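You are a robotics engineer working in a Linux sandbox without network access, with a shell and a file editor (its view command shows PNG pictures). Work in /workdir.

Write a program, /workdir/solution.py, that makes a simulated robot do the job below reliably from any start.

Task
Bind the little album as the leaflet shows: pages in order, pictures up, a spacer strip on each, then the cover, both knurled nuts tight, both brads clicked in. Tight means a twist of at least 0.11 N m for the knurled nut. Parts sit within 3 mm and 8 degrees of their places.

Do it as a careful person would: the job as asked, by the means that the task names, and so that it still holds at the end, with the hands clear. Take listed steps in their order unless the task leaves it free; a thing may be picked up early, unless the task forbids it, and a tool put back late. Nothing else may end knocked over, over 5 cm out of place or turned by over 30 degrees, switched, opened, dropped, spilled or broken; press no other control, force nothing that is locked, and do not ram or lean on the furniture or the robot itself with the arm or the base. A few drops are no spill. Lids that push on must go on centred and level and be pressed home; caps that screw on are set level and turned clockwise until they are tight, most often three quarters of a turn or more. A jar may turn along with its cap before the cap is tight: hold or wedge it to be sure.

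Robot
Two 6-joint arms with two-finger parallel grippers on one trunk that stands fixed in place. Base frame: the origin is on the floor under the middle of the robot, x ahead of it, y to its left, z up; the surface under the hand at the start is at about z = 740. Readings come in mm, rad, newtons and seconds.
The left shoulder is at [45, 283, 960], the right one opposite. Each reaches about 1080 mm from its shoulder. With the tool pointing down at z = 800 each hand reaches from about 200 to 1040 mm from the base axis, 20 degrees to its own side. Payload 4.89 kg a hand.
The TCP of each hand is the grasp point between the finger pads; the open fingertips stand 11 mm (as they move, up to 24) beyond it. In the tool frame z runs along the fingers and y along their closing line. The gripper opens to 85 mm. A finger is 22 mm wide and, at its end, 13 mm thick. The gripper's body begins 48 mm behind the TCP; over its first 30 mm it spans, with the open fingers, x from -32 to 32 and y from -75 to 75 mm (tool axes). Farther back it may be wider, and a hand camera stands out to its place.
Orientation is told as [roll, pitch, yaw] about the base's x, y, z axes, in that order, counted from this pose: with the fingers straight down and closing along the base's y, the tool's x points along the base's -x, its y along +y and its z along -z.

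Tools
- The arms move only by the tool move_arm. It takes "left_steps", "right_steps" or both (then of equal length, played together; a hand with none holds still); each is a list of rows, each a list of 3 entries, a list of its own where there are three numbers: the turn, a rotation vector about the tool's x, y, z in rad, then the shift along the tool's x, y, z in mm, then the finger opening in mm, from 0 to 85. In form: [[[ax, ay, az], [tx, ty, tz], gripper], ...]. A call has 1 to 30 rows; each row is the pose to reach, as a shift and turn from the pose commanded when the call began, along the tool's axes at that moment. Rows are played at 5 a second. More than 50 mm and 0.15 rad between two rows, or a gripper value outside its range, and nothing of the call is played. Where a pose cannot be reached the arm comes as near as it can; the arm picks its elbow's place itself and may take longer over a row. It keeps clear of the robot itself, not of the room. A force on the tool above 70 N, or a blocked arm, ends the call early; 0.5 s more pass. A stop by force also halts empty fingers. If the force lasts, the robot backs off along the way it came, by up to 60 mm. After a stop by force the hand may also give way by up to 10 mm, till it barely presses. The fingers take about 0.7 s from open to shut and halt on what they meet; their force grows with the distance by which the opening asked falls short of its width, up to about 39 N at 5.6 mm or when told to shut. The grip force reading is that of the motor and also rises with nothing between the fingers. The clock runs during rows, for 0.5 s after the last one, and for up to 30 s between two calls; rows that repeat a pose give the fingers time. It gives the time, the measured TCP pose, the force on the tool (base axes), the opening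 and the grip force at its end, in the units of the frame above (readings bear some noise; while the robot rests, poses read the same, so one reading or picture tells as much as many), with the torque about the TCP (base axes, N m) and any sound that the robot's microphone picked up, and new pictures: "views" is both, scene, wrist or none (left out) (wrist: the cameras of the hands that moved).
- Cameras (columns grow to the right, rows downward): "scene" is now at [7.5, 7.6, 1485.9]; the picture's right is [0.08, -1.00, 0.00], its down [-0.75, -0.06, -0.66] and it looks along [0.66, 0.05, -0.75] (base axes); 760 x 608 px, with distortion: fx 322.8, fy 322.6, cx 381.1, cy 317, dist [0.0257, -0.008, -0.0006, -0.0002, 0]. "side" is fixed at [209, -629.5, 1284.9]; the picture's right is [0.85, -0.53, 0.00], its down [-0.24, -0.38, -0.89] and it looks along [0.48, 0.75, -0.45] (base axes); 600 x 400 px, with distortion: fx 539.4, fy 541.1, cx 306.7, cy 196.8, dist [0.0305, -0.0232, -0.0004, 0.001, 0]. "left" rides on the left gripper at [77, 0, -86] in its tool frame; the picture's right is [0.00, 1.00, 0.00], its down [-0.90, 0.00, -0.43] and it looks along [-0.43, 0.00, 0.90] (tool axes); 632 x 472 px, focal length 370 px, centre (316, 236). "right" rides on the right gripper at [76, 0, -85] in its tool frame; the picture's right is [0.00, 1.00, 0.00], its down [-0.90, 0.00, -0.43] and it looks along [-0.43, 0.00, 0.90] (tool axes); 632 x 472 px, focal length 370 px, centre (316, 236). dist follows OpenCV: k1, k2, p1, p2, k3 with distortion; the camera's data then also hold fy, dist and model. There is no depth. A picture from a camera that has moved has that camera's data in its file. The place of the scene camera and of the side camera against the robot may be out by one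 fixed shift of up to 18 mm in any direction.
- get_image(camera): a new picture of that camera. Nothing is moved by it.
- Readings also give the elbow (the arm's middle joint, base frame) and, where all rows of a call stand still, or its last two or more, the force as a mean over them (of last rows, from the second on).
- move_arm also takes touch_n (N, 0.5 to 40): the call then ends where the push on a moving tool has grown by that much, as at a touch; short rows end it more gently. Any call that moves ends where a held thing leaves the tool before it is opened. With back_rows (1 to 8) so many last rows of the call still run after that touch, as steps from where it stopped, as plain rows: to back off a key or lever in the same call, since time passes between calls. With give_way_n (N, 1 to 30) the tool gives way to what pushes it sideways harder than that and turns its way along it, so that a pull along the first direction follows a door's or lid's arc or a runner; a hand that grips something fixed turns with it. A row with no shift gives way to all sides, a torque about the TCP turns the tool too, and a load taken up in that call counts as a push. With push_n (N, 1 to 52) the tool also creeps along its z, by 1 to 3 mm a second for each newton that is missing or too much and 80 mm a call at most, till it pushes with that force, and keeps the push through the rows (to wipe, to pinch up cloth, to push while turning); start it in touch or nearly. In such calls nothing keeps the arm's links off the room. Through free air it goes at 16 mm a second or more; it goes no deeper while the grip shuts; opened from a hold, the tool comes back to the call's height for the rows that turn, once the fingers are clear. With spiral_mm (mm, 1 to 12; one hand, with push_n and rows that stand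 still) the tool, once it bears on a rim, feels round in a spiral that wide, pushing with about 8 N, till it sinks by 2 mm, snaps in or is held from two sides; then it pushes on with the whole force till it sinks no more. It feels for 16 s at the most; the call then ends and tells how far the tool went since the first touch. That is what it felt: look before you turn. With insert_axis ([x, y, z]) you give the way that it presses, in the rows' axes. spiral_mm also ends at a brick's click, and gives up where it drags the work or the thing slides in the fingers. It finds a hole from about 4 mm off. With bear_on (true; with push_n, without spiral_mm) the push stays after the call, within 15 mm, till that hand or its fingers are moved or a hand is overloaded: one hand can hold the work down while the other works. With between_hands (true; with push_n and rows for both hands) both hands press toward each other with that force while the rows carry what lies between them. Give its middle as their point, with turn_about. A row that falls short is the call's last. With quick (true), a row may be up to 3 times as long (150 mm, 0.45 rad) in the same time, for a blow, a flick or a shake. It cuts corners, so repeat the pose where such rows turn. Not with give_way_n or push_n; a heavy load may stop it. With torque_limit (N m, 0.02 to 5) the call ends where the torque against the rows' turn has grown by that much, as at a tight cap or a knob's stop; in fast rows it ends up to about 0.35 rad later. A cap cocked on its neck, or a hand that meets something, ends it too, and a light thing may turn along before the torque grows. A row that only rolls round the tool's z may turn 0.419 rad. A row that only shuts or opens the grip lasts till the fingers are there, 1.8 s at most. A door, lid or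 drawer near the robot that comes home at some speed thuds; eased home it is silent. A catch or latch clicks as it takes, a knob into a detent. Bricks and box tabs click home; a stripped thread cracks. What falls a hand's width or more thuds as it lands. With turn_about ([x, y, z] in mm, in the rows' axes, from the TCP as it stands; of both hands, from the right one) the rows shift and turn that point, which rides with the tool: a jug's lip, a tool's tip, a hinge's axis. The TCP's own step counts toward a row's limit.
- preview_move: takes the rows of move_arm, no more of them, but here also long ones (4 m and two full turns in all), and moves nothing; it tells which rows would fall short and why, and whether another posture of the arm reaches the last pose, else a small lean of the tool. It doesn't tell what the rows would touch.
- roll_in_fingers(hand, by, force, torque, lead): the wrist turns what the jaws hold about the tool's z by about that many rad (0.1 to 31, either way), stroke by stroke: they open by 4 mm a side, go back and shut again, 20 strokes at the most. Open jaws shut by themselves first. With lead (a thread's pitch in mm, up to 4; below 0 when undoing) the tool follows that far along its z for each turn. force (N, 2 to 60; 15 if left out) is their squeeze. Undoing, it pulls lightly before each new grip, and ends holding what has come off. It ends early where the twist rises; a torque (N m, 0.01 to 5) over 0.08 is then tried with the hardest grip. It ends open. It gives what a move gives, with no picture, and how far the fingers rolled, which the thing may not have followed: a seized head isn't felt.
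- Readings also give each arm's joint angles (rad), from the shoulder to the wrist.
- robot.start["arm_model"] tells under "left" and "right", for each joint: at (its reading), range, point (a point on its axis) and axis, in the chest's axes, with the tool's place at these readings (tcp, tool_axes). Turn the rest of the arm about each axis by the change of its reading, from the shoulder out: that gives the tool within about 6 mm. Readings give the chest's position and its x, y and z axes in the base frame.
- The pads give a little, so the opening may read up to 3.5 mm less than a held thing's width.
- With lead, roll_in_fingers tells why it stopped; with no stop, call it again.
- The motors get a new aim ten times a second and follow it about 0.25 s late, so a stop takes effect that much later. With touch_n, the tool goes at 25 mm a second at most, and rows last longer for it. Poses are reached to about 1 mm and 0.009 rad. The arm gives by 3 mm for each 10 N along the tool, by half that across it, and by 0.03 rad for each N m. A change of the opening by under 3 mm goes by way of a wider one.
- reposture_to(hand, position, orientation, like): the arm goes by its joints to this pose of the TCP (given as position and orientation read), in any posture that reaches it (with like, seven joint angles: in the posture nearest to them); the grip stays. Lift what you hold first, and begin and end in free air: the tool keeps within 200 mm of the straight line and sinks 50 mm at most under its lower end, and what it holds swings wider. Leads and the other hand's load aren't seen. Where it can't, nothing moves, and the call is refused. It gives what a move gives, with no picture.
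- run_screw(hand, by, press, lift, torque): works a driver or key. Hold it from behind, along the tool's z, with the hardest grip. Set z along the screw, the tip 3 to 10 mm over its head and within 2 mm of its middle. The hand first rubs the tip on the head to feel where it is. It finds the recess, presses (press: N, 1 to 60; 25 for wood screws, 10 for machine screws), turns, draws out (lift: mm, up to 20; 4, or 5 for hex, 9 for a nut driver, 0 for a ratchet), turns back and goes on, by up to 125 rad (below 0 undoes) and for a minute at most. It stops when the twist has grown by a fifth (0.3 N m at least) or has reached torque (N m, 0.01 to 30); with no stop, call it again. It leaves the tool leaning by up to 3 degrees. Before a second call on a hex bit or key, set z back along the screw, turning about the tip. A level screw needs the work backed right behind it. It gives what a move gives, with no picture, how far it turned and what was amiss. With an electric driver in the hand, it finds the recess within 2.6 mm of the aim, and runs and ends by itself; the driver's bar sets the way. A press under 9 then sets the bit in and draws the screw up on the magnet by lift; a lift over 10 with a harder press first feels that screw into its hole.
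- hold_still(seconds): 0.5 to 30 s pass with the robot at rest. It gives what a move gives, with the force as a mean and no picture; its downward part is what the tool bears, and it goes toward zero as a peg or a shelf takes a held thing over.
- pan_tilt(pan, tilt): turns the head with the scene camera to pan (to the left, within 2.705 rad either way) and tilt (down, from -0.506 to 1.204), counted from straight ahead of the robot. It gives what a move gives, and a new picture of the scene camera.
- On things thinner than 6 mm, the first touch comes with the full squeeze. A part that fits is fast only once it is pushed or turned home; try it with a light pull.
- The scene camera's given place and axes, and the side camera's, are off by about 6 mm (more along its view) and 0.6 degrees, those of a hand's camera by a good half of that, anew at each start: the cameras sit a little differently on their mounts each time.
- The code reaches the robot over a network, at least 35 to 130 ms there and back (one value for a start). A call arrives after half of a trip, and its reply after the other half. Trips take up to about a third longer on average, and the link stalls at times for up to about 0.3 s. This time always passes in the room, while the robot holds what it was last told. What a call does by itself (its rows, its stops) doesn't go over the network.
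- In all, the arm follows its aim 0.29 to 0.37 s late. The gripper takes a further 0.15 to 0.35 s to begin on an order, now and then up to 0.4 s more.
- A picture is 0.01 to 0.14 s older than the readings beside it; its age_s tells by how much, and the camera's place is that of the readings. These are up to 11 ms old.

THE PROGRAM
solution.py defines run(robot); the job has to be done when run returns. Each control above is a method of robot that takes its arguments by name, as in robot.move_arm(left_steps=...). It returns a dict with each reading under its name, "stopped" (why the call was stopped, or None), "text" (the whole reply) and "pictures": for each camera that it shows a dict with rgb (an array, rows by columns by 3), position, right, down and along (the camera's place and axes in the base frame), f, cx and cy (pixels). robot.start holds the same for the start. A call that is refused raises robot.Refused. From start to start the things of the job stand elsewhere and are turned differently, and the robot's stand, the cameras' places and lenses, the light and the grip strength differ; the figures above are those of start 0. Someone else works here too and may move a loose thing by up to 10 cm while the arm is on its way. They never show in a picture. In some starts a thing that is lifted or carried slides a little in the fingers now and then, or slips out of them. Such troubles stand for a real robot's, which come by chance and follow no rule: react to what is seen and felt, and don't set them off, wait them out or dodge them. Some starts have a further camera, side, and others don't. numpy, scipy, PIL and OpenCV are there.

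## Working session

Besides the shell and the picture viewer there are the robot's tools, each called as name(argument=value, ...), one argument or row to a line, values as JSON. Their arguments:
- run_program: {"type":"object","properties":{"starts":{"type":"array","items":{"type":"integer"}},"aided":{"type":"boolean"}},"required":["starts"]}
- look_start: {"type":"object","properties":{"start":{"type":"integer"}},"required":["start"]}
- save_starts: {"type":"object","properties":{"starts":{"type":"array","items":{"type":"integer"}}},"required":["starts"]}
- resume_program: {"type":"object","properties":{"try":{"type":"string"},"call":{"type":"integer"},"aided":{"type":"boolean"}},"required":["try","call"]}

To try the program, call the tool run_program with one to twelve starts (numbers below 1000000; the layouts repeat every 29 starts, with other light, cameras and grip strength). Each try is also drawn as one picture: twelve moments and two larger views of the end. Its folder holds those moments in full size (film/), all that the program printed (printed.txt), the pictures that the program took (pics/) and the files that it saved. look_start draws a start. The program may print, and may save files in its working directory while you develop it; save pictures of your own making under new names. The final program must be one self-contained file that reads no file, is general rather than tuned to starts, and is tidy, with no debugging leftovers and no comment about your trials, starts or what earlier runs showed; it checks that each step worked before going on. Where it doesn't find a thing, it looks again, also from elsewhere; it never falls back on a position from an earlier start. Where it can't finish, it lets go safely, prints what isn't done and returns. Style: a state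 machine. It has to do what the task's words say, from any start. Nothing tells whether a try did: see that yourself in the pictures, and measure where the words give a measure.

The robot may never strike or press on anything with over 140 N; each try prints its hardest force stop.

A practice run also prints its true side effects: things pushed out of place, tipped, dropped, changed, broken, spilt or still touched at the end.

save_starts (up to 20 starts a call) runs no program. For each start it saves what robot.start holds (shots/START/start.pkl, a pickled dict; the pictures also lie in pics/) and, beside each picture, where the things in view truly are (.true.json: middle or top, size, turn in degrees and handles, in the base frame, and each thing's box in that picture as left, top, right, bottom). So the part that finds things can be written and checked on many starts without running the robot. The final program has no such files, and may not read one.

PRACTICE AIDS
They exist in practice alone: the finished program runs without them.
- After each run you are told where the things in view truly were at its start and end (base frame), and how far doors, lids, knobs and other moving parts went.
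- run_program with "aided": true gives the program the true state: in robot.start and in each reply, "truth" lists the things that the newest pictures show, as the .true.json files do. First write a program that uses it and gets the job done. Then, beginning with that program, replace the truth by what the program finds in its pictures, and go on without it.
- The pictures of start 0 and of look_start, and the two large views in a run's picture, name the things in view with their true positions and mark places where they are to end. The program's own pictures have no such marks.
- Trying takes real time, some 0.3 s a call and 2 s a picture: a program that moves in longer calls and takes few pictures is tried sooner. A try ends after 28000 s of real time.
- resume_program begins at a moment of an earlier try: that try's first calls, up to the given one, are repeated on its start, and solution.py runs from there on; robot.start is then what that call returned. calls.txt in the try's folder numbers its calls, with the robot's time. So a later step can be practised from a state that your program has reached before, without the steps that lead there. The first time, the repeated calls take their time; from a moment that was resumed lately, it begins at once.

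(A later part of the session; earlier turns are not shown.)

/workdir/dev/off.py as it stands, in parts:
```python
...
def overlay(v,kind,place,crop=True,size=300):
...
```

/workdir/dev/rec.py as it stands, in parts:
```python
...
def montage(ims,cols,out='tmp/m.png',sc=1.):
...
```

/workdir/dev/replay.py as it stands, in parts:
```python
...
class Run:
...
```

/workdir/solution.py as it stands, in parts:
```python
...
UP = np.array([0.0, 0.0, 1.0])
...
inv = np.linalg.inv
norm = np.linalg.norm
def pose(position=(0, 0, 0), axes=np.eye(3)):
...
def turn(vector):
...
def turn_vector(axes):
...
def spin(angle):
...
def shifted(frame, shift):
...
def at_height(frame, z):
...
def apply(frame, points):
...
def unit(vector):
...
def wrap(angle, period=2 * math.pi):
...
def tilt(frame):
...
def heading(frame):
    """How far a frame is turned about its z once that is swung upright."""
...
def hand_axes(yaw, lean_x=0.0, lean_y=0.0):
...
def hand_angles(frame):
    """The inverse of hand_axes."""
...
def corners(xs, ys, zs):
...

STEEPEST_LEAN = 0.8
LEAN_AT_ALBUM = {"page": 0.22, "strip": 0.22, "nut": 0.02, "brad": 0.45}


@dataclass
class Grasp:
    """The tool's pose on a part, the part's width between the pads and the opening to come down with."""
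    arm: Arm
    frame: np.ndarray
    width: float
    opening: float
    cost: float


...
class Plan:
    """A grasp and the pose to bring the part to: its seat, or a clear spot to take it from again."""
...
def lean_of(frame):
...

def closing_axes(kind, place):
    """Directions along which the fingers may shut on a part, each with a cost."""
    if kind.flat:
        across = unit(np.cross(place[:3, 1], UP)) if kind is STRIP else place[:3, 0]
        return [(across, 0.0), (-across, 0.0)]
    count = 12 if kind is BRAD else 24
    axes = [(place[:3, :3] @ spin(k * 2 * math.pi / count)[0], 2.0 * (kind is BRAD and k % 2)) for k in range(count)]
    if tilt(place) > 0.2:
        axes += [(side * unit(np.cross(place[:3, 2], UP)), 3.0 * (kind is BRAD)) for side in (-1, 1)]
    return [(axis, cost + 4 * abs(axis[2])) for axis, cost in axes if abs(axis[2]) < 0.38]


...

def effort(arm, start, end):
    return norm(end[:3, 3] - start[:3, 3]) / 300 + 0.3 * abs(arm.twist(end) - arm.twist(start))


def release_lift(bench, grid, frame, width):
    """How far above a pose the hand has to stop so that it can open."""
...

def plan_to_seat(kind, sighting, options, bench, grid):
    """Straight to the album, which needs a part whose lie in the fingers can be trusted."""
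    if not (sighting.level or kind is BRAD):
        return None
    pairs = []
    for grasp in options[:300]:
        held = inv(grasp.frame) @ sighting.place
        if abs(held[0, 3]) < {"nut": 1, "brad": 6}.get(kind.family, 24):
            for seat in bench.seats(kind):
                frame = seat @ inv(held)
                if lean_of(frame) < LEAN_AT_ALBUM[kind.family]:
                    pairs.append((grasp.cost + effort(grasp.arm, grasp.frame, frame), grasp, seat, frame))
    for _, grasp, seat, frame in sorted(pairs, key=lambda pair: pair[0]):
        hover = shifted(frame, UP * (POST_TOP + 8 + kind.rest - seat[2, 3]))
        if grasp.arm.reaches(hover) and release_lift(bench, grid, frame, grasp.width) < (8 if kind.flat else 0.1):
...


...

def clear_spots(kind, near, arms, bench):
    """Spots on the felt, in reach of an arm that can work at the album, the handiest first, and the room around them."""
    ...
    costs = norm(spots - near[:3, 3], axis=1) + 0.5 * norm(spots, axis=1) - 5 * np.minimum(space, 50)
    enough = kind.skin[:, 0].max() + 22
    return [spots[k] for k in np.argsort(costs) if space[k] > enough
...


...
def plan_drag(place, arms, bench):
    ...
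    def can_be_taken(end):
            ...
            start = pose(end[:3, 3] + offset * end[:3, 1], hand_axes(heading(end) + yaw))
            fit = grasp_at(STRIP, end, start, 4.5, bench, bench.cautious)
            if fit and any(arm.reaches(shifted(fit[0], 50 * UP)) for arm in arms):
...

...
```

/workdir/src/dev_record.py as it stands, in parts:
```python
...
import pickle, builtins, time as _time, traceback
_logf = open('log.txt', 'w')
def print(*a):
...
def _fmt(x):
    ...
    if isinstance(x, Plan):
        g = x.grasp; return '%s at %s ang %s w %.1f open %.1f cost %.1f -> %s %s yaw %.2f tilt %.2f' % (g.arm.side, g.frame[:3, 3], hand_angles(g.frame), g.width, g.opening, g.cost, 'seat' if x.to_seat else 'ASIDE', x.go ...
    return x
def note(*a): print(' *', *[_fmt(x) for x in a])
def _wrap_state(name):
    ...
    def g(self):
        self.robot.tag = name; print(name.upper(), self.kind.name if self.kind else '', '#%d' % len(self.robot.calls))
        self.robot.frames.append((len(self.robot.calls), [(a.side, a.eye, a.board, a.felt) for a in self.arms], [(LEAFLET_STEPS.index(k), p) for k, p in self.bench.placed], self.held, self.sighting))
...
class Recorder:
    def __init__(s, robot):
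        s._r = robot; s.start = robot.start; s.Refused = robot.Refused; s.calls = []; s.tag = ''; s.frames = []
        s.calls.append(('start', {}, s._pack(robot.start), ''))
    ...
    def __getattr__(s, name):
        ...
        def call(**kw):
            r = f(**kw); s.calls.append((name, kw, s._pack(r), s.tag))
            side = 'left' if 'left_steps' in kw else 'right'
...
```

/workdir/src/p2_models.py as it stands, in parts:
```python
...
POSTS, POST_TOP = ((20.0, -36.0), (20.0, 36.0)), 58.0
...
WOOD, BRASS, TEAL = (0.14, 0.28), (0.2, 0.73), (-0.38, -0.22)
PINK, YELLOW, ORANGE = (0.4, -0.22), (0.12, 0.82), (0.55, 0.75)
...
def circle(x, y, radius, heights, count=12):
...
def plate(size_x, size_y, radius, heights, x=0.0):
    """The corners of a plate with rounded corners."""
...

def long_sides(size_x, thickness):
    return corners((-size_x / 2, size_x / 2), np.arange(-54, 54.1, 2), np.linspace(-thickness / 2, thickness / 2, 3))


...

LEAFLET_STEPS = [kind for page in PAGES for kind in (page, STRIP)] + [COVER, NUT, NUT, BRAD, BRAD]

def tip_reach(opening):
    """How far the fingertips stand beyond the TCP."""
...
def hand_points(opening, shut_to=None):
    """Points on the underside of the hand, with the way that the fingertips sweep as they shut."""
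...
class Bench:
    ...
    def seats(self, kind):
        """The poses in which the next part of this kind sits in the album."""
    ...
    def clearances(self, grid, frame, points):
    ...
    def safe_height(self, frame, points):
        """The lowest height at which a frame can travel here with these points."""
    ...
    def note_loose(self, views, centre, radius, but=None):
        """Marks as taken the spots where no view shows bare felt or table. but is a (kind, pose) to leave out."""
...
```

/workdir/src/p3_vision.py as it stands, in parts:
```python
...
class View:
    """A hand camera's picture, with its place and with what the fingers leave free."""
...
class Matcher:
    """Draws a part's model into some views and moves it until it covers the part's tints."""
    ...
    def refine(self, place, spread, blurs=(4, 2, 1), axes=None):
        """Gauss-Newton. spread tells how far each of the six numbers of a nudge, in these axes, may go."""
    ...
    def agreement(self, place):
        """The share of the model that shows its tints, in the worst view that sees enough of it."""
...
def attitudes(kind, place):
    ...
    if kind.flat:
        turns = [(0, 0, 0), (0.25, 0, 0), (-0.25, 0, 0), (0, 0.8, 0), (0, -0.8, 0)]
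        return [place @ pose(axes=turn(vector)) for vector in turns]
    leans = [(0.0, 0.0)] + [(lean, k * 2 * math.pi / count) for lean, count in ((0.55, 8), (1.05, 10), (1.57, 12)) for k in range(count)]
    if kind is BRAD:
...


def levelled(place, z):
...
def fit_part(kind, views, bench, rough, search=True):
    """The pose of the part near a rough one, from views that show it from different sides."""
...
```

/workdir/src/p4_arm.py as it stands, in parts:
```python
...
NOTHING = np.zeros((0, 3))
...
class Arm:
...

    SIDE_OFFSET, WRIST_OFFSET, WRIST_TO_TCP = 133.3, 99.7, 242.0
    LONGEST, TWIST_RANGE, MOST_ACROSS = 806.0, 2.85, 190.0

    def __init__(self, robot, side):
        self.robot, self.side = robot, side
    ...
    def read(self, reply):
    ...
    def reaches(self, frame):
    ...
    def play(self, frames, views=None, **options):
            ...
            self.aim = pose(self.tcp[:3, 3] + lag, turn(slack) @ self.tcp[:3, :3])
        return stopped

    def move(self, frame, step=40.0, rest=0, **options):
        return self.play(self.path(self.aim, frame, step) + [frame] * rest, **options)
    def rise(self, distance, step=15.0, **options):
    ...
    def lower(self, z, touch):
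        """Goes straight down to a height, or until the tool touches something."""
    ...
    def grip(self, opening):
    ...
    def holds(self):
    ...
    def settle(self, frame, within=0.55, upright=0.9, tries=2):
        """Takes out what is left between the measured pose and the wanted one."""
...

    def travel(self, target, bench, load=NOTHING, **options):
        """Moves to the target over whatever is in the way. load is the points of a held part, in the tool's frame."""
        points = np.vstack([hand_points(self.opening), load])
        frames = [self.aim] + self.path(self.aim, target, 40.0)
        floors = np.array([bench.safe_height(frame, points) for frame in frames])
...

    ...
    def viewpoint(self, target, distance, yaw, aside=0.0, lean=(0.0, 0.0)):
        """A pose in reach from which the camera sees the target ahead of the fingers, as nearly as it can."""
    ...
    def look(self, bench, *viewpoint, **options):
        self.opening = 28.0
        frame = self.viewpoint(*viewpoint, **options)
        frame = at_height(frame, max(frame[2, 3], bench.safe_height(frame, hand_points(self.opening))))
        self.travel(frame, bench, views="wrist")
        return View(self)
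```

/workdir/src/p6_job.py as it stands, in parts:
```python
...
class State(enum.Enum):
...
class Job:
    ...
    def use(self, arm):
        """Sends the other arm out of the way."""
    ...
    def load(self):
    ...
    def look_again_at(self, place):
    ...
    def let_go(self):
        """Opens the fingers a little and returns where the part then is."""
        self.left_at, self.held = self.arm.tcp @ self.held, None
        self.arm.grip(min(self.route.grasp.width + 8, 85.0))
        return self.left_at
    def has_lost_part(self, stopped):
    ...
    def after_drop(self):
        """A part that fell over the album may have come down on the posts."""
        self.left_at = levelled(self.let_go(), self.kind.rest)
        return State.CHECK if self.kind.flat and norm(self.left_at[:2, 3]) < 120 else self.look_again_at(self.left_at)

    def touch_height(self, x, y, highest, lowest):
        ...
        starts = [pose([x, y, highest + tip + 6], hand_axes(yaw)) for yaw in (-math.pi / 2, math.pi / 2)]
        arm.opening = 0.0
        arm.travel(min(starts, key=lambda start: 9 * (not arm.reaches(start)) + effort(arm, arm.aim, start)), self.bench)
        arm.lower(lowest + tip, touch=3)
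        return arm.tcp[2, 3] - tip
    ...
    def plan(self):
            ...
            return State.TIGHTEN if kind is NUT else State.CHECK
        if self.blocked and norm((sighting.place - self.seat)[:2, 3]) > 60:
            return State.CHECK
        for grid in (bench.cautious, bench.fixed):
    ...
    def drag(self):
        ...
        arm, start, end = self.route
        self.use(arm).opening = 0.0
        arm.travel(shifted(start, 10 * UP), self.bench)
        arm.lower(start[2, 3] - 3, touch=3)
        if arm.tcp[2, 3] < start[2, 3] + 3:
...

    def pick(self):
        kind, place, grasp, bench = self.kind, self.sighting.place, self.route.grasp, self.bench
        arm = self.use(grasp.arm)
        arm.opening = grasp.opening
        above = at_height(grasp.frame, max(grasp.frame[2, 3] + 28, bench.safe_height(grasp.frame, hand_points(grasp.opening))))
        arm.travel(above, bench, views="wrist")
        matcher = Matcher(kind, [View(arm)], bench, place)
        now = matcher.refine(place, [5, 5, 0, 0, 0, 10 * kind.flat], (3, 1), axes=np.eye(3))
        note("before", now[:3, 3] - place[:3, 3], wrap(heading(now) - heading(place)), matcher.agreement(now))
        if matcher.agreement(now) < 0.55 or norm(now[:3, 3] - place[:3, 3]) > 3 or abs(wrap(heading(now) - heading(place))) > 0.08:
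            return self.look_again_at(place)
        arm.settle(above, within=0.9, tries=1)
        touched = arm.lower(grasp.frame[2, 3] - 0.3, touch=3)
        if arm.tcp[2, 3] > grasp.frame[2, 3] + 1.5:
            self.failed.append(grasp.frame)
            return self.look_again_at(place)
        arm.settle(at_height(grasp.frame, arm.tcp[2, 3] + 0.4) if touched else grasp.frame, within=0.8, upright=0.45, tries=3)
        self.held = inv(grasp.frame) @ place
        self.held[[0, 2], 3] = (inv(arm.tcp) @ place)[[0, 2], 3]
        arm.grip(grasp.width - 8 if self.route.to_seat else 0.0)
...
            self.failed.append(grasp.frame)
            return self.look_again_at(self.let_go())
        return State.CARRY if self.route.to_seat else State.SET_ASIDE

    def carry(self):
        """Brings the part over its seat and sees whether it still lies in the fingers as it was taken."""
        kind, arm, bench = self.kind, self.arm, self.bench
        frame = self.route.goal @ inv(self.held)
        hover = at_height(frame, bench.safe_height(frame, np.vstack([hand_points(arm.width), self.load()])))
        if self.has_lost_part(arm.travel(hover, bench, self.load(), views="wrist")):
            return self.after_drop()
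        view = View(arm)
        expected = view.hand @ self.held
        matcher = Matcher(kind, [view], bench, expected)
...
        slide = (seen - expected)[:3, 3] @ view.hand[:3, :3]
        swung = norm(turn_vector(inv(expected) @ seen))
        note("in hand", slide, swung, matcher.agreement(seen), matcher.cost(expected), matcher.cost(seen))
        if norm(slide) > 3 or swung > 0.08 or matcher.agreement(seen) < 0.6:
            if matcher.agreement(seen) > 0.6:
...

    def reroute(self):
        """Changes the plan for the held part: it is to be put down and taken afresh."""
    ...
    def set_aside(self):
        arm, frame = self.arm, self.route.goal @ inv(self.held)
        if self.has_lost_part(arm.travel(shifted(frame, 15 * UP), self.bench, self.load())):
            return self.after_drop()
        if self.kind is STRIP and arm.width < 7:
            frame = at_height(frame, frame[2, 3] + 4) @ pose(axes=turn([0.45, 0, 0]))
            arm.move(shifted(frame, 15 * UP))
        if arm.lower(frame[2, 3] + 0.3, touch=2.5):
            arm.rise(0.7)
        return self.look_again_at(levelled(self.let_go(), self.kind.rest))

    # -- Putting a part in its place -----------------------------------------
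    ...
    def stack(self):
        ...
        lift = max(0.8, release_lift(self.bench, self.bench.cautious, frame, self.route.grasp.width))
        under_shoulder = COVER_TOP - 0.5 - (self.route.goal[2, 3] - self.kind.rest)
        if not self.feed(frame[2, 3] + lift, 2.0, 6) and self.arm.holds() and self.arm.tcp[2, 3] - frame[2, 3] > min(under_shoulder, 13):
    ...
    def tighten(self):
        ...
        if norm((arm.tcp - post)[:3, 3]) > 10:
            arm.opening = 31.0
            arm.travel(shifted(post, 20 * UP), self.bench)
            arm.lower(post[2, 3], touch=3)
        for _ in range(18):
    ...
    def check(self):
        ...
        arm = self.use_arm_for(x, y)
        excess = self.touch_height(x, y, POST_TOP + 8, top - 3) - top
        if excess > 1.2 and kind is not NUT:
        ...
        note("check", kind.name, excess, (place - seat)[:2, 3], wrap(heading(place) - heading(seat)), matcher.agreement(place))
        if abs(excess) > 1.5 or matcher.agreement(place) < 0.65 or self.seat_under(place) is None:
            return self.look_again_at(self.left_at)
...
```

View /workdir/tmp/m.png

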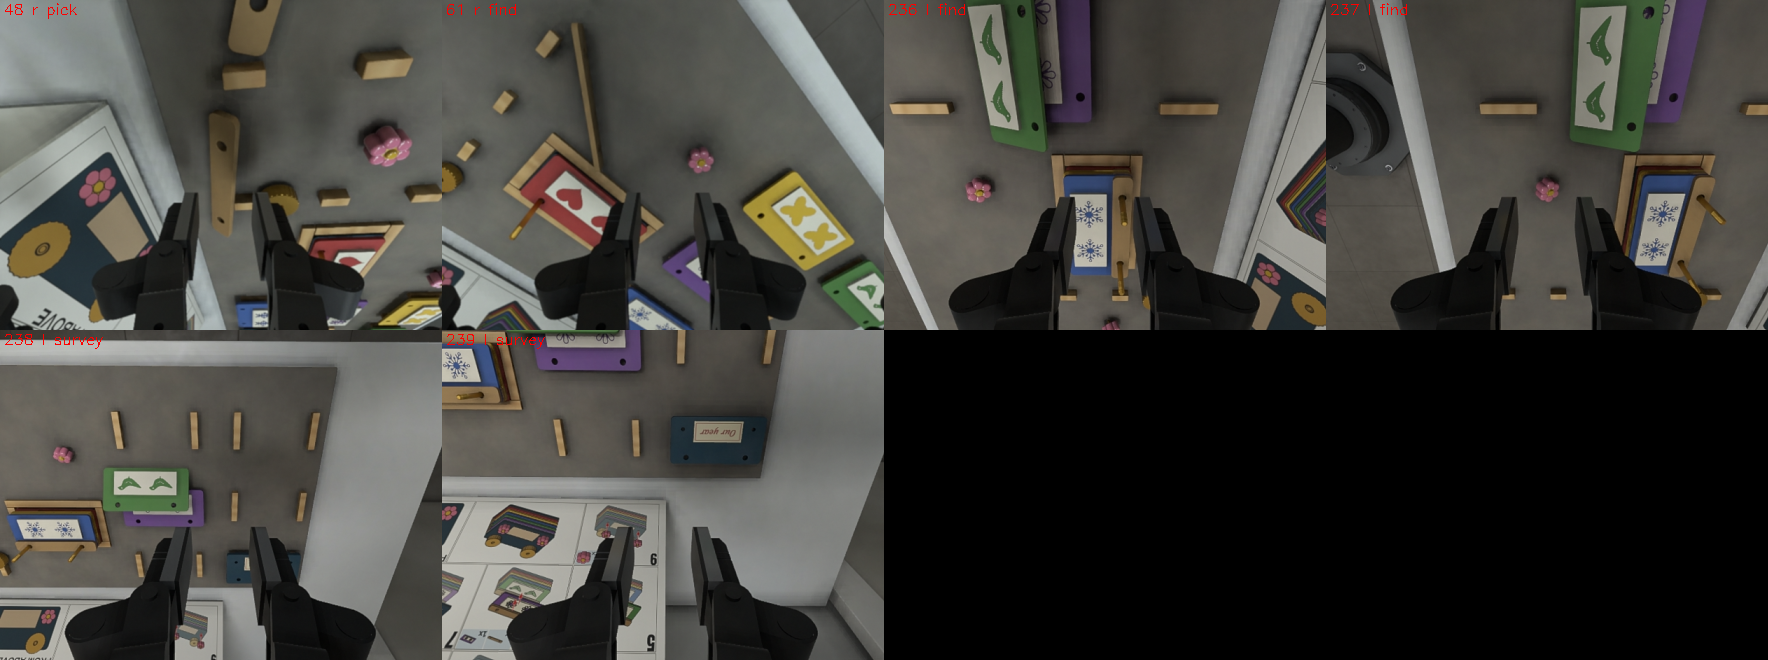

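```bash
cd /workdir && python - <<'EOF'
def rep(a,b):
    global s
    assert s.count(a)>=1,(a,s.count(a))
    s=s.replace(a,b)
p='src/p2_models.py'; s=open(p).read()
a=s.index("def long_sides("); b=s.index("LEAFLET_STEPS =")
s=s[:a]+'''def two_sides(xs, ys, bottom, top):
    return corners(xs, ys, np.linspace(bottom, top, 3))


@dataclass(eq=False)
class Handle:
    """Where the fingers may take a part."""
    skin: np.ndarray        # points that the pads may touch
    spare: float            # how far over the lowest of them the fingertips stay
    axis: int = 0           # the axis of a flat part along which the fingers shut
    raised: bool = False    # whether it stands on the part's face, so that the fingertips cannot pass it


@dataclass(eq=False)
class Kind:
    """A sort of part. Its frame is in the middle of its body, with z up and y along it."""
    name: str
    family: str
    tints: tuple        # one for each colour of the model
    solids: list        # (corners of a convex piece, index of its tint)
    marks: list         # corners of each hole or picture in the top face
    handles: list
    rest: float         # the frame's height over what the part stands on

    @property
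    def flat(self):
        return self.family in ("page", "strip")

    @property
    def skin(self):
        return self.handles[0].skin

    @property
    def points(self):
        return np.vstack([self.skin] + [piece for piece, _ in self.solids])


def long_sides(width, thickness):
    return Handle(two_sides((-width / 2, width / 2), np.arange(-54, 54.1, 2), -thickness / 2, thickness / 2), spare=-2.0)


def page_kind(name, tint, thickness, picture, handles=()):
    top = thickness / 2
    holes = [circle(x, y, 3.2, [top]) for x, y in POSTS]
    return Kind(name, "page", (tint,), [(plate(56, 110, 5, (-top, top)), 0)], holes + [picture],
                [long_sides(56, thickness), *handles], rest=top)


PHOTO = plate(30, 80, 0.1, [5.3], x=-8.5)
PHOTO_HANDLES = [Handle(two_sides((-23.5, 6.5), np.arange(-40, 40.1, 2), 1.6, 5.3), spare=0.2, raised=True),
                 Handle(two_sides(np.arange(-23.5, 6.6, 2), (-40, 40), 1.6, 5.3), spare=0.2, axis=1, raised=True)]
PAGES = [page_kind(name, tint, 3.2, PHOTO, PHOTO_HANDLES) for name, tint in (
    ("red page", (0.75, -0.02)), ("yellow page", YELLOW), ("blue page", (-0.35, -0.52)),
    ("green page", (-0.4, 0.43)), ("purple page", (0.26, -0.57)))]
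YELLOW_PAGE = PAGES[1]
COVER = page_kind("front cover", TEAL, 5.6, plate(24, 56, 0.1, [3], x=-11))
STRIP = Kind("spacer strip", "strip", (WOOD,), [(plate(16, 110, 3, (-2, 2)), 0)],
             [circle(0, y, 3.2, [2]) for _, y in POSTS], [long_sides(16, 4)], rest=2.0)
# The nut is drawn wider at the top, since its bright face spreads in a picture and its dark foot fades.
NUT = Kind("knurled nut", "nut", (BRASS,), [(np.vstack([circle(0, 0, 12.7, [6], 24), circle(0, 0, 11.1, [-6], 24)]), 0)],
           [circle(0, 0, 2.75, [6.2])], [Handle(circle(0, 0, 11.2, np.linspace(-6, 6, 7), 36), spare=3.0)], rest=6.0)
PETAL_AXES = circle(0, 0, 6.7, [0], 6)[:, [1, 0]]
PETALS = [np.vstack([circle(x, y, 3.5, [-5]), circle(x, y, 4, [3.7]), circle(x, y, 2.6, [5.2])]) for x, y in PETAL_AXES]
BRAD_EYE = np.vstack([circle(0, 0, 3.55, [5.3]), circle(0, 0, 2, [6])])
BRAD_PIN = np.vstack([circle(0, 0, 2, (-5, -8.5)), circle(0, 0, 1, [-10])])
BRAD_SKIN = np.vstack([circle(x, y, 3.7, np.linspace(-5, 4, 5)) for x, y in PETAL_AXES] + [BRAD_EYE])
BRAD = Kind("daisy brad", "brad", (PINK, YELLOW, ORANGE),
            [(petal, 0) for petal in PETALS] + [(BRAD_EYE, 1), (circle(0, 0, 4, [-5]), 1), (BRAD_PIN, 2)], [],
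            [Handle(BRAD_SKIN, spare=2.0)], rest=10.0)

'''+s[b:]
open(p,'w').write(s)

p='src/p3_vision.py'; s=open(p).read()
rep('''        turns = [(0, 0, 0), (0.25, 0, 0), (-0.25, 0, 0), (0, 0.8, 0), (0, -0.8, 0)]
        return [place @ pose(axes=turn(vector)) for vector in turns]
''','''        turns = [(0.25, 0, 0), (0.6, 0, 0), (0, 0.8, 0)] + [(0, 0.35, 0)] * (kind is not STRIP)
        return [place] + [place @ pose(axes=turn(side * np.array(vector))) for vector in turns for side in (-1, 1)]
''')
open(p,'w').write(s)

p='src/p4_arm.py'; s=open(p).read()
rep('''    def travel(self, target, bench, load=NOTHING, **options):
        """Moves to the target over whatever is in the way. load is the points of a held part, in the tool's frame."""
        points = np.vstack([hand_points(self.opening), load])
''','''    def travel(self, target, bench, load=NOTHING, opening=None, **options):
        """Moves to the target over whatever is in the way; the fingers go to a new opening once they are clear.

        load is the points of a held part, in the tool's frame."""
        opening = self.opening if opening is None else opening
        points = np.vstack([hand_points(self.opening), hand_points(opening), load])
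''')
rep('''                return stopped
        if frames[-1]''','''                return stopped
        self.opening = opening
        if frames[-1]''')
rep('''        self.opening = 28.0
        frame = self.viewpoint(*viewpoint, **options)
        frame = at_height(frame, max(frame[2, 3], bench.safe_height(frame, hand_points(self.opening))))
        self.travel(frame, bench, views="wrist")
''','''        frame = self.viewpoint(*viewpoint, **options)
        frame = at_height(frame, max(frame[2, 3], bench.safe_height(frame, hand_points(self.LOOKING_OPENING))))
        self.travel(frame, bench, opening=self.LOOKING_OPENING, views="wrist")
''')
rep('''806.0, 2.85, 190.0
''','''806.0, 2.85, 190.0
    LOOKING_OPENING = 28.0
''')
open(p,'w').write(s)

p='src/p5_plans.py'; s=open(p).read()
rep('''    arm: Arm
    frame: np.ndarray
''','''    arm: Arm
    handle: Handle
    frame: np.ndarray
''')
a=s.index("def closing_axes("); b=s.index("def effort(")
s=s[:a]+'''def closing_axes(kind, handle, place):
    """Directions along which the fingers may shut on a part, each with a cost."""
    if kind.flat:
        own, level = place[:3, handle.axis], unit(np.cross(place[:3, 1], UP))
        axes = [(level, 0.0)] if kind is STRIP else [(own, 1.5 * handle.raised + 4 * handle.axis)]
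        if kind is not STRIP and not handle.raised and abs(own[2]) > 0.06:
            axes += [(unit(own + level), 8.0), (level, 10.0)]
        return [(side * axis, cost) for axis, cost in axes for side in (-1, 1)]
    count = 12 if kind is BRAD else 24
    axes = [(place[:3, :3] @ spin(k * 2 * math.pi / count)[0], 2.0 * (kind is BRAD and k % 2)) for k in range(count)]
    if tilt(place) > 0.2:
        axes += [(side * unit(np.cross(place[:3, 2], UP)), 3.0 * (kind is BRAD)) for side in (-1, 1)]
    return [(axis, cost + 4 * abs(axis[2])) for axis, cost in axes if abs(axis[2]) < 0.38]


def approaches(kind, handle, place):
    """The tool's axes for each way of coming down on a part, with a cost."""
    for across, cost in closing_axes(kind, handle, place):
        down = unit(across * across[2] - UP)
        upright = np.c_[np.cross(across, down), across, down]
        if kind.flat:
            along = place[:3, 1 - handle.axis] @ upright
            square = math.atan(-along[2] / along[0])
            leans = square + np.array([0, -0.1, 0.1, -0.2, 0.2, -0.35, 0.35, -0.55, 0.55])
        else:
            normal = -place[:3, 2] @ upright
            square = math.atan2(normal[0], normal[2])
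            leans = np.r_[square + np.array([0, -0.2, 0.2, -0.4, 0.4]), [-0.75, -0.4, 0, 0.4, 0.75] if abs(square) > 0.2 else []]
        for lean in leans:
            axes = upright @ turn([0, lean, 0])
            if lean_of(axes) < STEEPEST_LEAN:
                yield axes, cost + (12 if kind.flat else 5) * min(abs(lean - square), 0.6) + 0.5 * abs(lean)


def grasp_at(kind, handle, place, frame, gap, bench, grid):
    """Centres the tool on a handle and sinks it as far as there is room.

    Returns its pose, the handle's width and how far the pads reach over their contacts, or None."""
    skin = apply(inv(frame) @ place, handle.skin)
    between = abs(skin[:, 0]) < 10.5
    skin, foot = skin[between], skin[between & (handle.skin[:, 2] == handle.skin[:, 2].min())]
    if len(skin) < 6 or (handle.raised and len(foot) < 12):
        return None
    low, high = skin[:, 1].min(), skin[:, 1].max()
    width, deepest = high - low, (foot[:, 2].min() if handle.raised else skin[:, 2].max()) - handle.spare
    if not kind.flat and width < 17:
        return None
    frame = frame @ pose([0, (low + high) / 2, deepest - tip_reach(width - 2 * (not kind.flat))])
    points = hand_points(min(width + 2 * gap, WIDEST), width)
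    back = max(0.0, 0.2 - bench.clearances(grid, frame, points).min()) / -frame[2, 2]
    frame = frame @ pose([0, 0, -back])
    overlap = deepest - back - max(skin[abs(skin[:, 1] - side) < 0.5, 2].min() for side in (low, high))
    least = 4.0 if not kind.flat else 1.2 if kind is STRIP and abs(place[2, 0]) > 0.3 else 2.7
    if overlap < least or bench.clearances(grid, frame, points).min() < 0.1:
        return None
    return frame, width, overlap


def grasps(kind, place, arms, bench, grid, failed=()):
    """The ways to take a part that leave the hand clear of a height map, the best first."""
    found = []
    offsets = [0, -7, 7, -14, 14, -21, 21, -30, 30, -40, 40] if kind.flat else [0, -5, 5]
    ways = [(handle, *approach) for handle in kind.handles for approach in approaches(kind, handle, place)]
    for (handle, axes, cost), offset in itertools.product(ways, offsets):
        middle = apply(place, handle.skin.mean(axis=0) * kind.flat)
        for gap in (6.0, 3.0):
            fit = grasp_at(kind, handle, place, pose(middle + offset * axes[:, 0], axes), gap, bench, grid)
            if fit:
                frame, width, overlap = fit
                opening = min(width + 2 * gap, WIDEST)
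                wider = np.vstack([hand_points(opening + 5) + [dx, 0, 0] for dx in (-3, 3)])
                total = (cost + abs(offset) * (0.1 if kind.flat else 0.6) + 0.5 * (6 - gap)
                         + (4 * max(0.0, 3.7 - overlap) if kind.flat else max(0.0, 7 - overlap))
                         + 3 * (bench.clearances(grid, frame, wider).min() < -1)
                         + 4 * sum(norm(frame[:3, 3] - old[:3, 3]) < 9 and abs(frame[:3, 1] @ old[:3, 1]) > 0.9 for old in failed))
                found += [Grasp(arm, handle, frame, width, opening, total + effort(arm, arm.aim, frame))
                          for arm in arms if arm.reaches(shifted(frame, 30 * UP))]
                break
    return sorted(found, key=lambda grasp: grasp.cost)


'''+s[b:]
rep("STEEPEST_LEAN = 0.8\n","STEEPEST_LEAN, WIDEST = 0.8, 85.0\n")
a=s.index("def plan_to_seat("); b=s.index("def clear_spots(")
s=s[:a]+'''def can_seat(kind, grasp, held, seat, bench, grid):
    """Whether a part that lies like this in the fingers can be brought to a seat and let go there."""
    frame = seat @ inv(held)
    hover = shifted(frame, UP * (POST_TOP + 8 + kind.rest - seat[2, 3]))
    return (lean_of(frame) < LEAN_AT_ALBUM[kind.family] and abs(held[0, 3]) < MOST_OFF_MIDDLE[kind.family]
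            and (kind is BRAD or abs(held[1, 2]) < 0.03) and grasp.arm.reaches(hover)
            and release_lift(bench, grid, frame, grasp.width) < (8 if kind.flat else 0.1))


def plan_to_seat(kind, sighting, options, bench, grid):
    """Straight to the album, which needs a part whose lie in the fingers can be trusted."""
    if not sighting.level and kind in (STRIP, NUT):
        return None
    pairs = [(grasp, inv(grasp.frame) @ sighting.place, seat) for grasp in options[:300] for seat in bench.seats(kind)]
    for grasp, held, seat in sorted(pairs, key=lambda pair: pair[0].cost + effort(pair[0].arm, pair[0].frame, pair[2] @ inv(pair[1]))):
        if can_seat(kind, grasp, held, seat, bench, grid):
            return Plan(grasp, seat, True)
    return None


def righted(kind, held, yaw):
    """The tool's axes that bring a held part as near to level as leaning about the closing line can."""
    if kind.flat:
        along = held[:3, np.argmax(abs(held[0, :2]))]
        lean = math.atan(along[2] / along[0])
    else:
        lean = math.atan2(held[0, 2], -held[2, 2])
    return hand_axes(yaw) @ turn([0, np.clip(lean, -0.75, 0.75), 0])


'''+s[b:]
rep('''"nut": 0.02, "brad": 0.45}
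''','''"nut": 0.02, "brad": 0.45}
MOST_OFF_MIDDLE = {"page": 24, "strip": 24, "nut": 1, "brad": 6}
''')
rep("enough = kind.skin[:, 0].max() + 22","enough = kind.skin[:, 0].max() + (10 if kind.family == \"page\" else 22)")
rep("grasp_at(STRIP, end,","grasp_at(STRIP, STRIP.handles[0], end,")
open(p,'w').write(s)

p='src/p6_job.py'; s=open(p).read()
rep('''        arm.opening = 0.0
        arm.travel(min(starts, key=lambda start: 9 * (not arm.reaches(start)) + effort(arm, arm.aim, start)), self.bench)
''','''        start = min(starts, key=lambda start: 9 * (not arm.reaches(start)) + effort(arm, arm.aim, start))
        arm.travel(start, self.bench, opening=0.0)
''')
rep('''        self.use(arm).opening = 0.0
        arm.travel(shifted(start, 10 * UP), self.bench)
''','''        self.use(arm).travel(shifted(start, 10 * UP), self.bench, opening=0.0)
''')
rep('''            arm.opening = 31.0
            arm.travel(shifted(post, 20 * UP), self.bench)
''','''            arm.travel(shifted(post, 20 * UP), self.bench, opening=31.0)
''')
rep("min(self.route.grasp.width + 8, 85.0)","min(self.route.grasp.width + 8, WIDEST)")
rep('''        self.left_at = levelled(self.let_go(), self.kind.rest)
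''','''        self.left_at = levelled(self.let_go(), self.kind.rest)
        self.arm.rise(40)
''')
rep("[:2, 3]) > 60:\n            return State.CHECK","[:2, 3]) > 90:\n            return State.CHECK")
a=s.index("    def pick(self):"); b=s.index("    def reroute(self):")
s=s[:a]+'''    def pick(self):
        """Makes sure from above that the part is still there, comes down on it and grips it."""
        kind, place, grasp, bench = self.kind, self.sighting.place, self.route.grasp, self.bench
        arm, height = self.use(grasp.arm), grasp.frame[2, 3]
        over_part = apply(place, kind.points)[:, 2].max() + tip_reach(grasp.opening) + 12
        above = at_height(grasp.frame, max(height + 28, over_part, bench.safe_height(grasp.frame, hand_points(grasp.opening))))
        arm.travel(above, bench, opening=grasp.opening, views="wrist")
        matcher = Matcher(kind, [View(arm)], bench, place)
        now = matcher.refine(place, [5, 5, 0, 0, 0, 10 * kind.flat], (3, 1), axes=np.eye(3))
        note("before", now[:3, 3] - place[:3, 3], wrap(heading(now) - heading(place)), matcher.agreement(now))
        if matcher.agreement(now) < 0.55 or norm(now[:3, 3] - place[:3, 3]) > 3 or abs(wrap(heading(now) - heading(place))) > 0.08:
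            return self.look_again_at(place)
        arm.settle(above, within=0.9, tries=1)
        advance = tip_reach(grasp.width) - tip_reach(grasp.opening)
        if arm.lower(height - (advance + 3 if grasp.handle.raised else 0.3), touch=3):
            height = arm.tcp[2, 3] + advance - 0.3
        if height > grasp.frame[2, 3] + 2.2:
            self.failed.append(grasp.frame)
            return self.look_again_at(place)
        arm.settle(at_height(grasp.frame, height), within=0.8, upright=0.45, tries=3)
        self.held = inv(grasp.frame) @ place
        if not grasp.handle.raised:
            self.held[[0, 2], 3] = (inv(arm.tcp) @ place)[[0, 2], 3]
        arm.grip(grasp.width - 8 if self.route.to_seat else 0.0)
        if not arm.holds() or (self.route.to_seat and abs(arm.width - grasp.width) > (1.5 if kind.flat else 3)):
            self.failed.append(grasp.frame)
            return self.look_again_at(self.let_go())
        return State.CARRY if self.route.to_seat else State.SET_ASIDE

    def carry(self):
        """Brings the part over its seat and sees how it lies in the fingers."""
        kind, arm, bench = self.kind, self.arm, self.bench
        for _ in range(3):
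            frame = self.seat @ inv(self.held)
            hover = at_height(frame, bench.safe_height(frame, np.vstack([hand_points(arm.width), self.load()])))
            if self.has_lost_part(arm.travel(hover, bench, self.load(), views="wrist")):
                return self.after_drop()
            view = View(arm)
            expected = view.hand @ self.held
            matcher = Matcher(kind, [view], bench, expected)
            seen = matcher.refine(expected, [8, 0.3, 0, 0, 30 * kind.flat, 0], axes=view.hand[:3, :3])
            slide, swung = norm((seen - expected)[:3, 3]), norm(turn_vector(inv(expected) @ seen))
            note("in hand", (seen - expected)[:3, 3] @ view.hand[:3, :3], swung, matcher.agreement(seen), matcher.cost(expected), matcher.cost(seen))
            if matcher.agreement(seen) < 0.6:
                break
            if slide < (1.2 if kind.family == "page" else 2.5) and swung < (0.035 if kind.family == "page" else 0.08):
                arm.settle(hover)
                return State.STACK if kind.flat else State.THREAD if kind is NUT else State.CLICK
            self.held = inv(view.hand) @ seen
            if kind.family != "page" or not can_seat(kind, self.route.grasp, self.held, self.seat, bench, bench.fixed):
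                break
        return self.reroute()

'''+s[b:]
rep('''        if self.kind is STRIP and arm.width < 7:
            frame = at_height(frame, frame[2, 3] + 4) @ pose(axes=turn([0.45, 0, 0]))
            arm.move(shifted(frame, 15 * UP))
        if arm.lower(frame[2, 3] + 0.3, touch=2.5):
            arm.rise(0.7)
        return self.look_again_at(levelled(self.let_go(), self.kind.rest))
''','''        on_edge = self.kind is STRIP and arm.width < 7
        if on_edge:
            frame = at_height(frame, frame[2, 3] + 4) @ pose(axes=turn([0.55, 0, 0]))
            arm.move(shifted(frame, 15 * UP))
        if arm.lower(frame[2, 3] + 0.3, touch=2.5):
            arm.rise(0.7)
        self.left_at, self.held = levelled(arm.tcp @ self.held, self.kind.rest), None
        arm.grip(min(arm.width + 8, WIDEST))
        if on_edge:
            arm.move(arm.aim @ pose([0, 0, -25]), step=8.0)
        return self.look_again_at(self.left_at)
''')
rep("POST_TOP + 8, top - 3) - top","POST_TOP + 8, top - 4.5) - top")
rep("if abs(excess) > 1.5 or","if not -2.2 < excess < 1.5 or")
s=s.replace("self.route.goal @ inv(self.held)\n        lift","self.seat @ inv(self.held)\n        lift").replace("(self.route.goal[2, 3] - self.kind.rest)","(self.seat[2, 3] - self.kind.rest)")
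rep('''        arm, frame = self.arm, self.route.goal @ inv(self.held)
        if not self.feed''','''        arm, frame = self.arm, self.seat @ inv(self.held)
        if not self.feed''')
rep('''        arm, frame = self.arm, self.route.goal @ inv(self.held)
        arm.lower(frame''','''        arm, frame = self.arm, self.seat @ inv(self.held)
        arm.lower(frame''')
open(p,'w').write(s)

p='src/dev_record.py'; s=open(p).read()
rep('''            r = f(**kw); s.calls''','''            side = 'left' if 'left_steps' in kw else 'right'; drop = False
            if name == 'move_arm' and s.tag == 'carry' and 'views' in kw and s.drops.get(s.step, 0) < 1 and s.rng.random() < DROP.get(s.family, 0):
                rows = kw[side + '_steps']; k = int(s.rng.integers(0, max(1, len(rows) - 1))); drop = True; s.drops[s.step] = 1
                g = rows[0][2]; kw = dict(kw); kw[side + '_steps'] = [[a, b, g if i < k - 1 else min(85.0, g + 22)] for i, (a, b, _) in enumerate(rows[:k + 2])]
            r = f(**kw)
            if drop: r = dict(r); r['stopped'] = 'the held thing left the tool'; r['text'] += '\\nforced: the held thing left the tool'
            s.calls''')
rep("s.tag = ''; s.frames = []","s.tag = ''; s.frames = []; s.drops = {}; s.step = 0; s.family = ''; s.rng = np.random.default_rng(int(robot.start['pictures']['scene']['rgb'].sum()))")
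rep("        self.robot.tag = name;","        self.robot.step = len(self.bench.placed); self.robot.family = self.kind and self.kind.family; self.robot.tag = name;")
rep("_logf = open","DROP = {}\n_logf = open")
rep("'%s at %s ang %s w %.1f open %.1f cost %.1f -> %s %s yaw %.2f tilt %.2f' % (g.arm.side,","'%s at %s ang %s w %.1f open %.1f cost %.1f -> %s %s yaw %.2f tilt %.2f' % (g.arm.side + ' PHOTO' * g.handle.raised,")
open(p,'w').write(s)
EOF
cat > dev/build.sh <<'EOF'
cd /workdir; cat src/p[1-9]*.py src/dev_record.py > solution.py
[ -n "$1" ] && sed -i "s/^DROP = {}/DROP = $1/" solution.py
python -c "import solution" && rm -f log.txt; wc -l solution.py
EOF
sh dev/build.sh; cat > tmp/a3.py <<'EOF'
exec(open('dev/off.py').read()); exec(open('dev/replay.py').read())
R=Run('017_start66'); b=R.bench(237); kind=PAGES[3]
V=[R.view(n) for n in (236,237)]
place=R.frame(238)[4]; t=time.time()
S=fit_part(kind,V,b,levelled(place,10)); print(S.place[:3,3],tilt(S.place),S.agreement,time.time()-t)
b.note_loose([R.view(n) for n in (238,239)],np.zeros(3),700); b.note_loose(V,S.place[:3,3],110,but=(kind,S.place))
arms=[R.arm(237,'right'),R.arm(237,'left')]; t=time.time()
o=grasps(kind,S.place,arms,b,b.cautious); print(len(o),time.time()-t)
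for g in o[:6]: print(g.arm.side,g.handle.raised,g.handle.axis,g.frame[:3,3],hand_angles(g.frame),g.width,g.cost)
P=plan_to_seat(kind,S,o,b,b.cautious); print(P and (P.grasp.frame[:3,3],P.grasp.cost),time.time()-t)
montage([overlay(v,kind,S.place,size=500) for v in V],2)
EOF
python tmp/a3.py; python tmp/t9.py 0 1 8
```

```text
1665 solution.py
[-60.49 132.97  13.39] 0.45804139487990936 0.8855739235877991 0.9923803806304932
5 0.5314273834228516
left True 1 [-68.08 133.29  29.56] [-0.01 -0.02  0.09] 80.0 12.981441803747883
left True 1 [-64.42 133.27  29.53] [-0.   -0.02 -0.11] 80.0 12.992114272108024
left True 1 [-57.46 133.26  30.28] [-0.   -0.02 -0.11] 80.0 13.698482842610842
left True 1 [-60.92 133.28  31.  ] [-0.01 -0.02  0.09] 80.0 16.668250493268527
left True 1 [-53.95 133.24  30.35] [-0.01 -0.02  0.09] 80.0 17.378982822142476
None 0.5354578495025635
0 [733. 105.] r:L s:Rl0.4>80,-30>R y:L s:R b:L s:R g:L s:~R>-20,-150>R p:L s:~R>30,-310>R f:L n:R n:R r:R r:R 12s
1 [833. -95.] r:Ll0.2 s:Ll0.5>-90,50>R y:R s:R b:Ll0.2 s:R g:Ll0.2 s:~R>50,-150>R p:R s:Ro14 f:Ll0.2 n:R n:R r:~!Rl0.2p>80,-150>R r:R 13s
8 [833. 105.] r:L s:~Rl0.5>-90,-50>L y:L s:Ro21>-60,-150>L b:L s:Rl0.1>-60,-150>L g:L s:~R>-60,-150>L p:L s:~R>-60,-150>L f:L n:Rl0.2>-90,-50>L n:R>-60,-150>L r:R r:Lo-5 21s
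```

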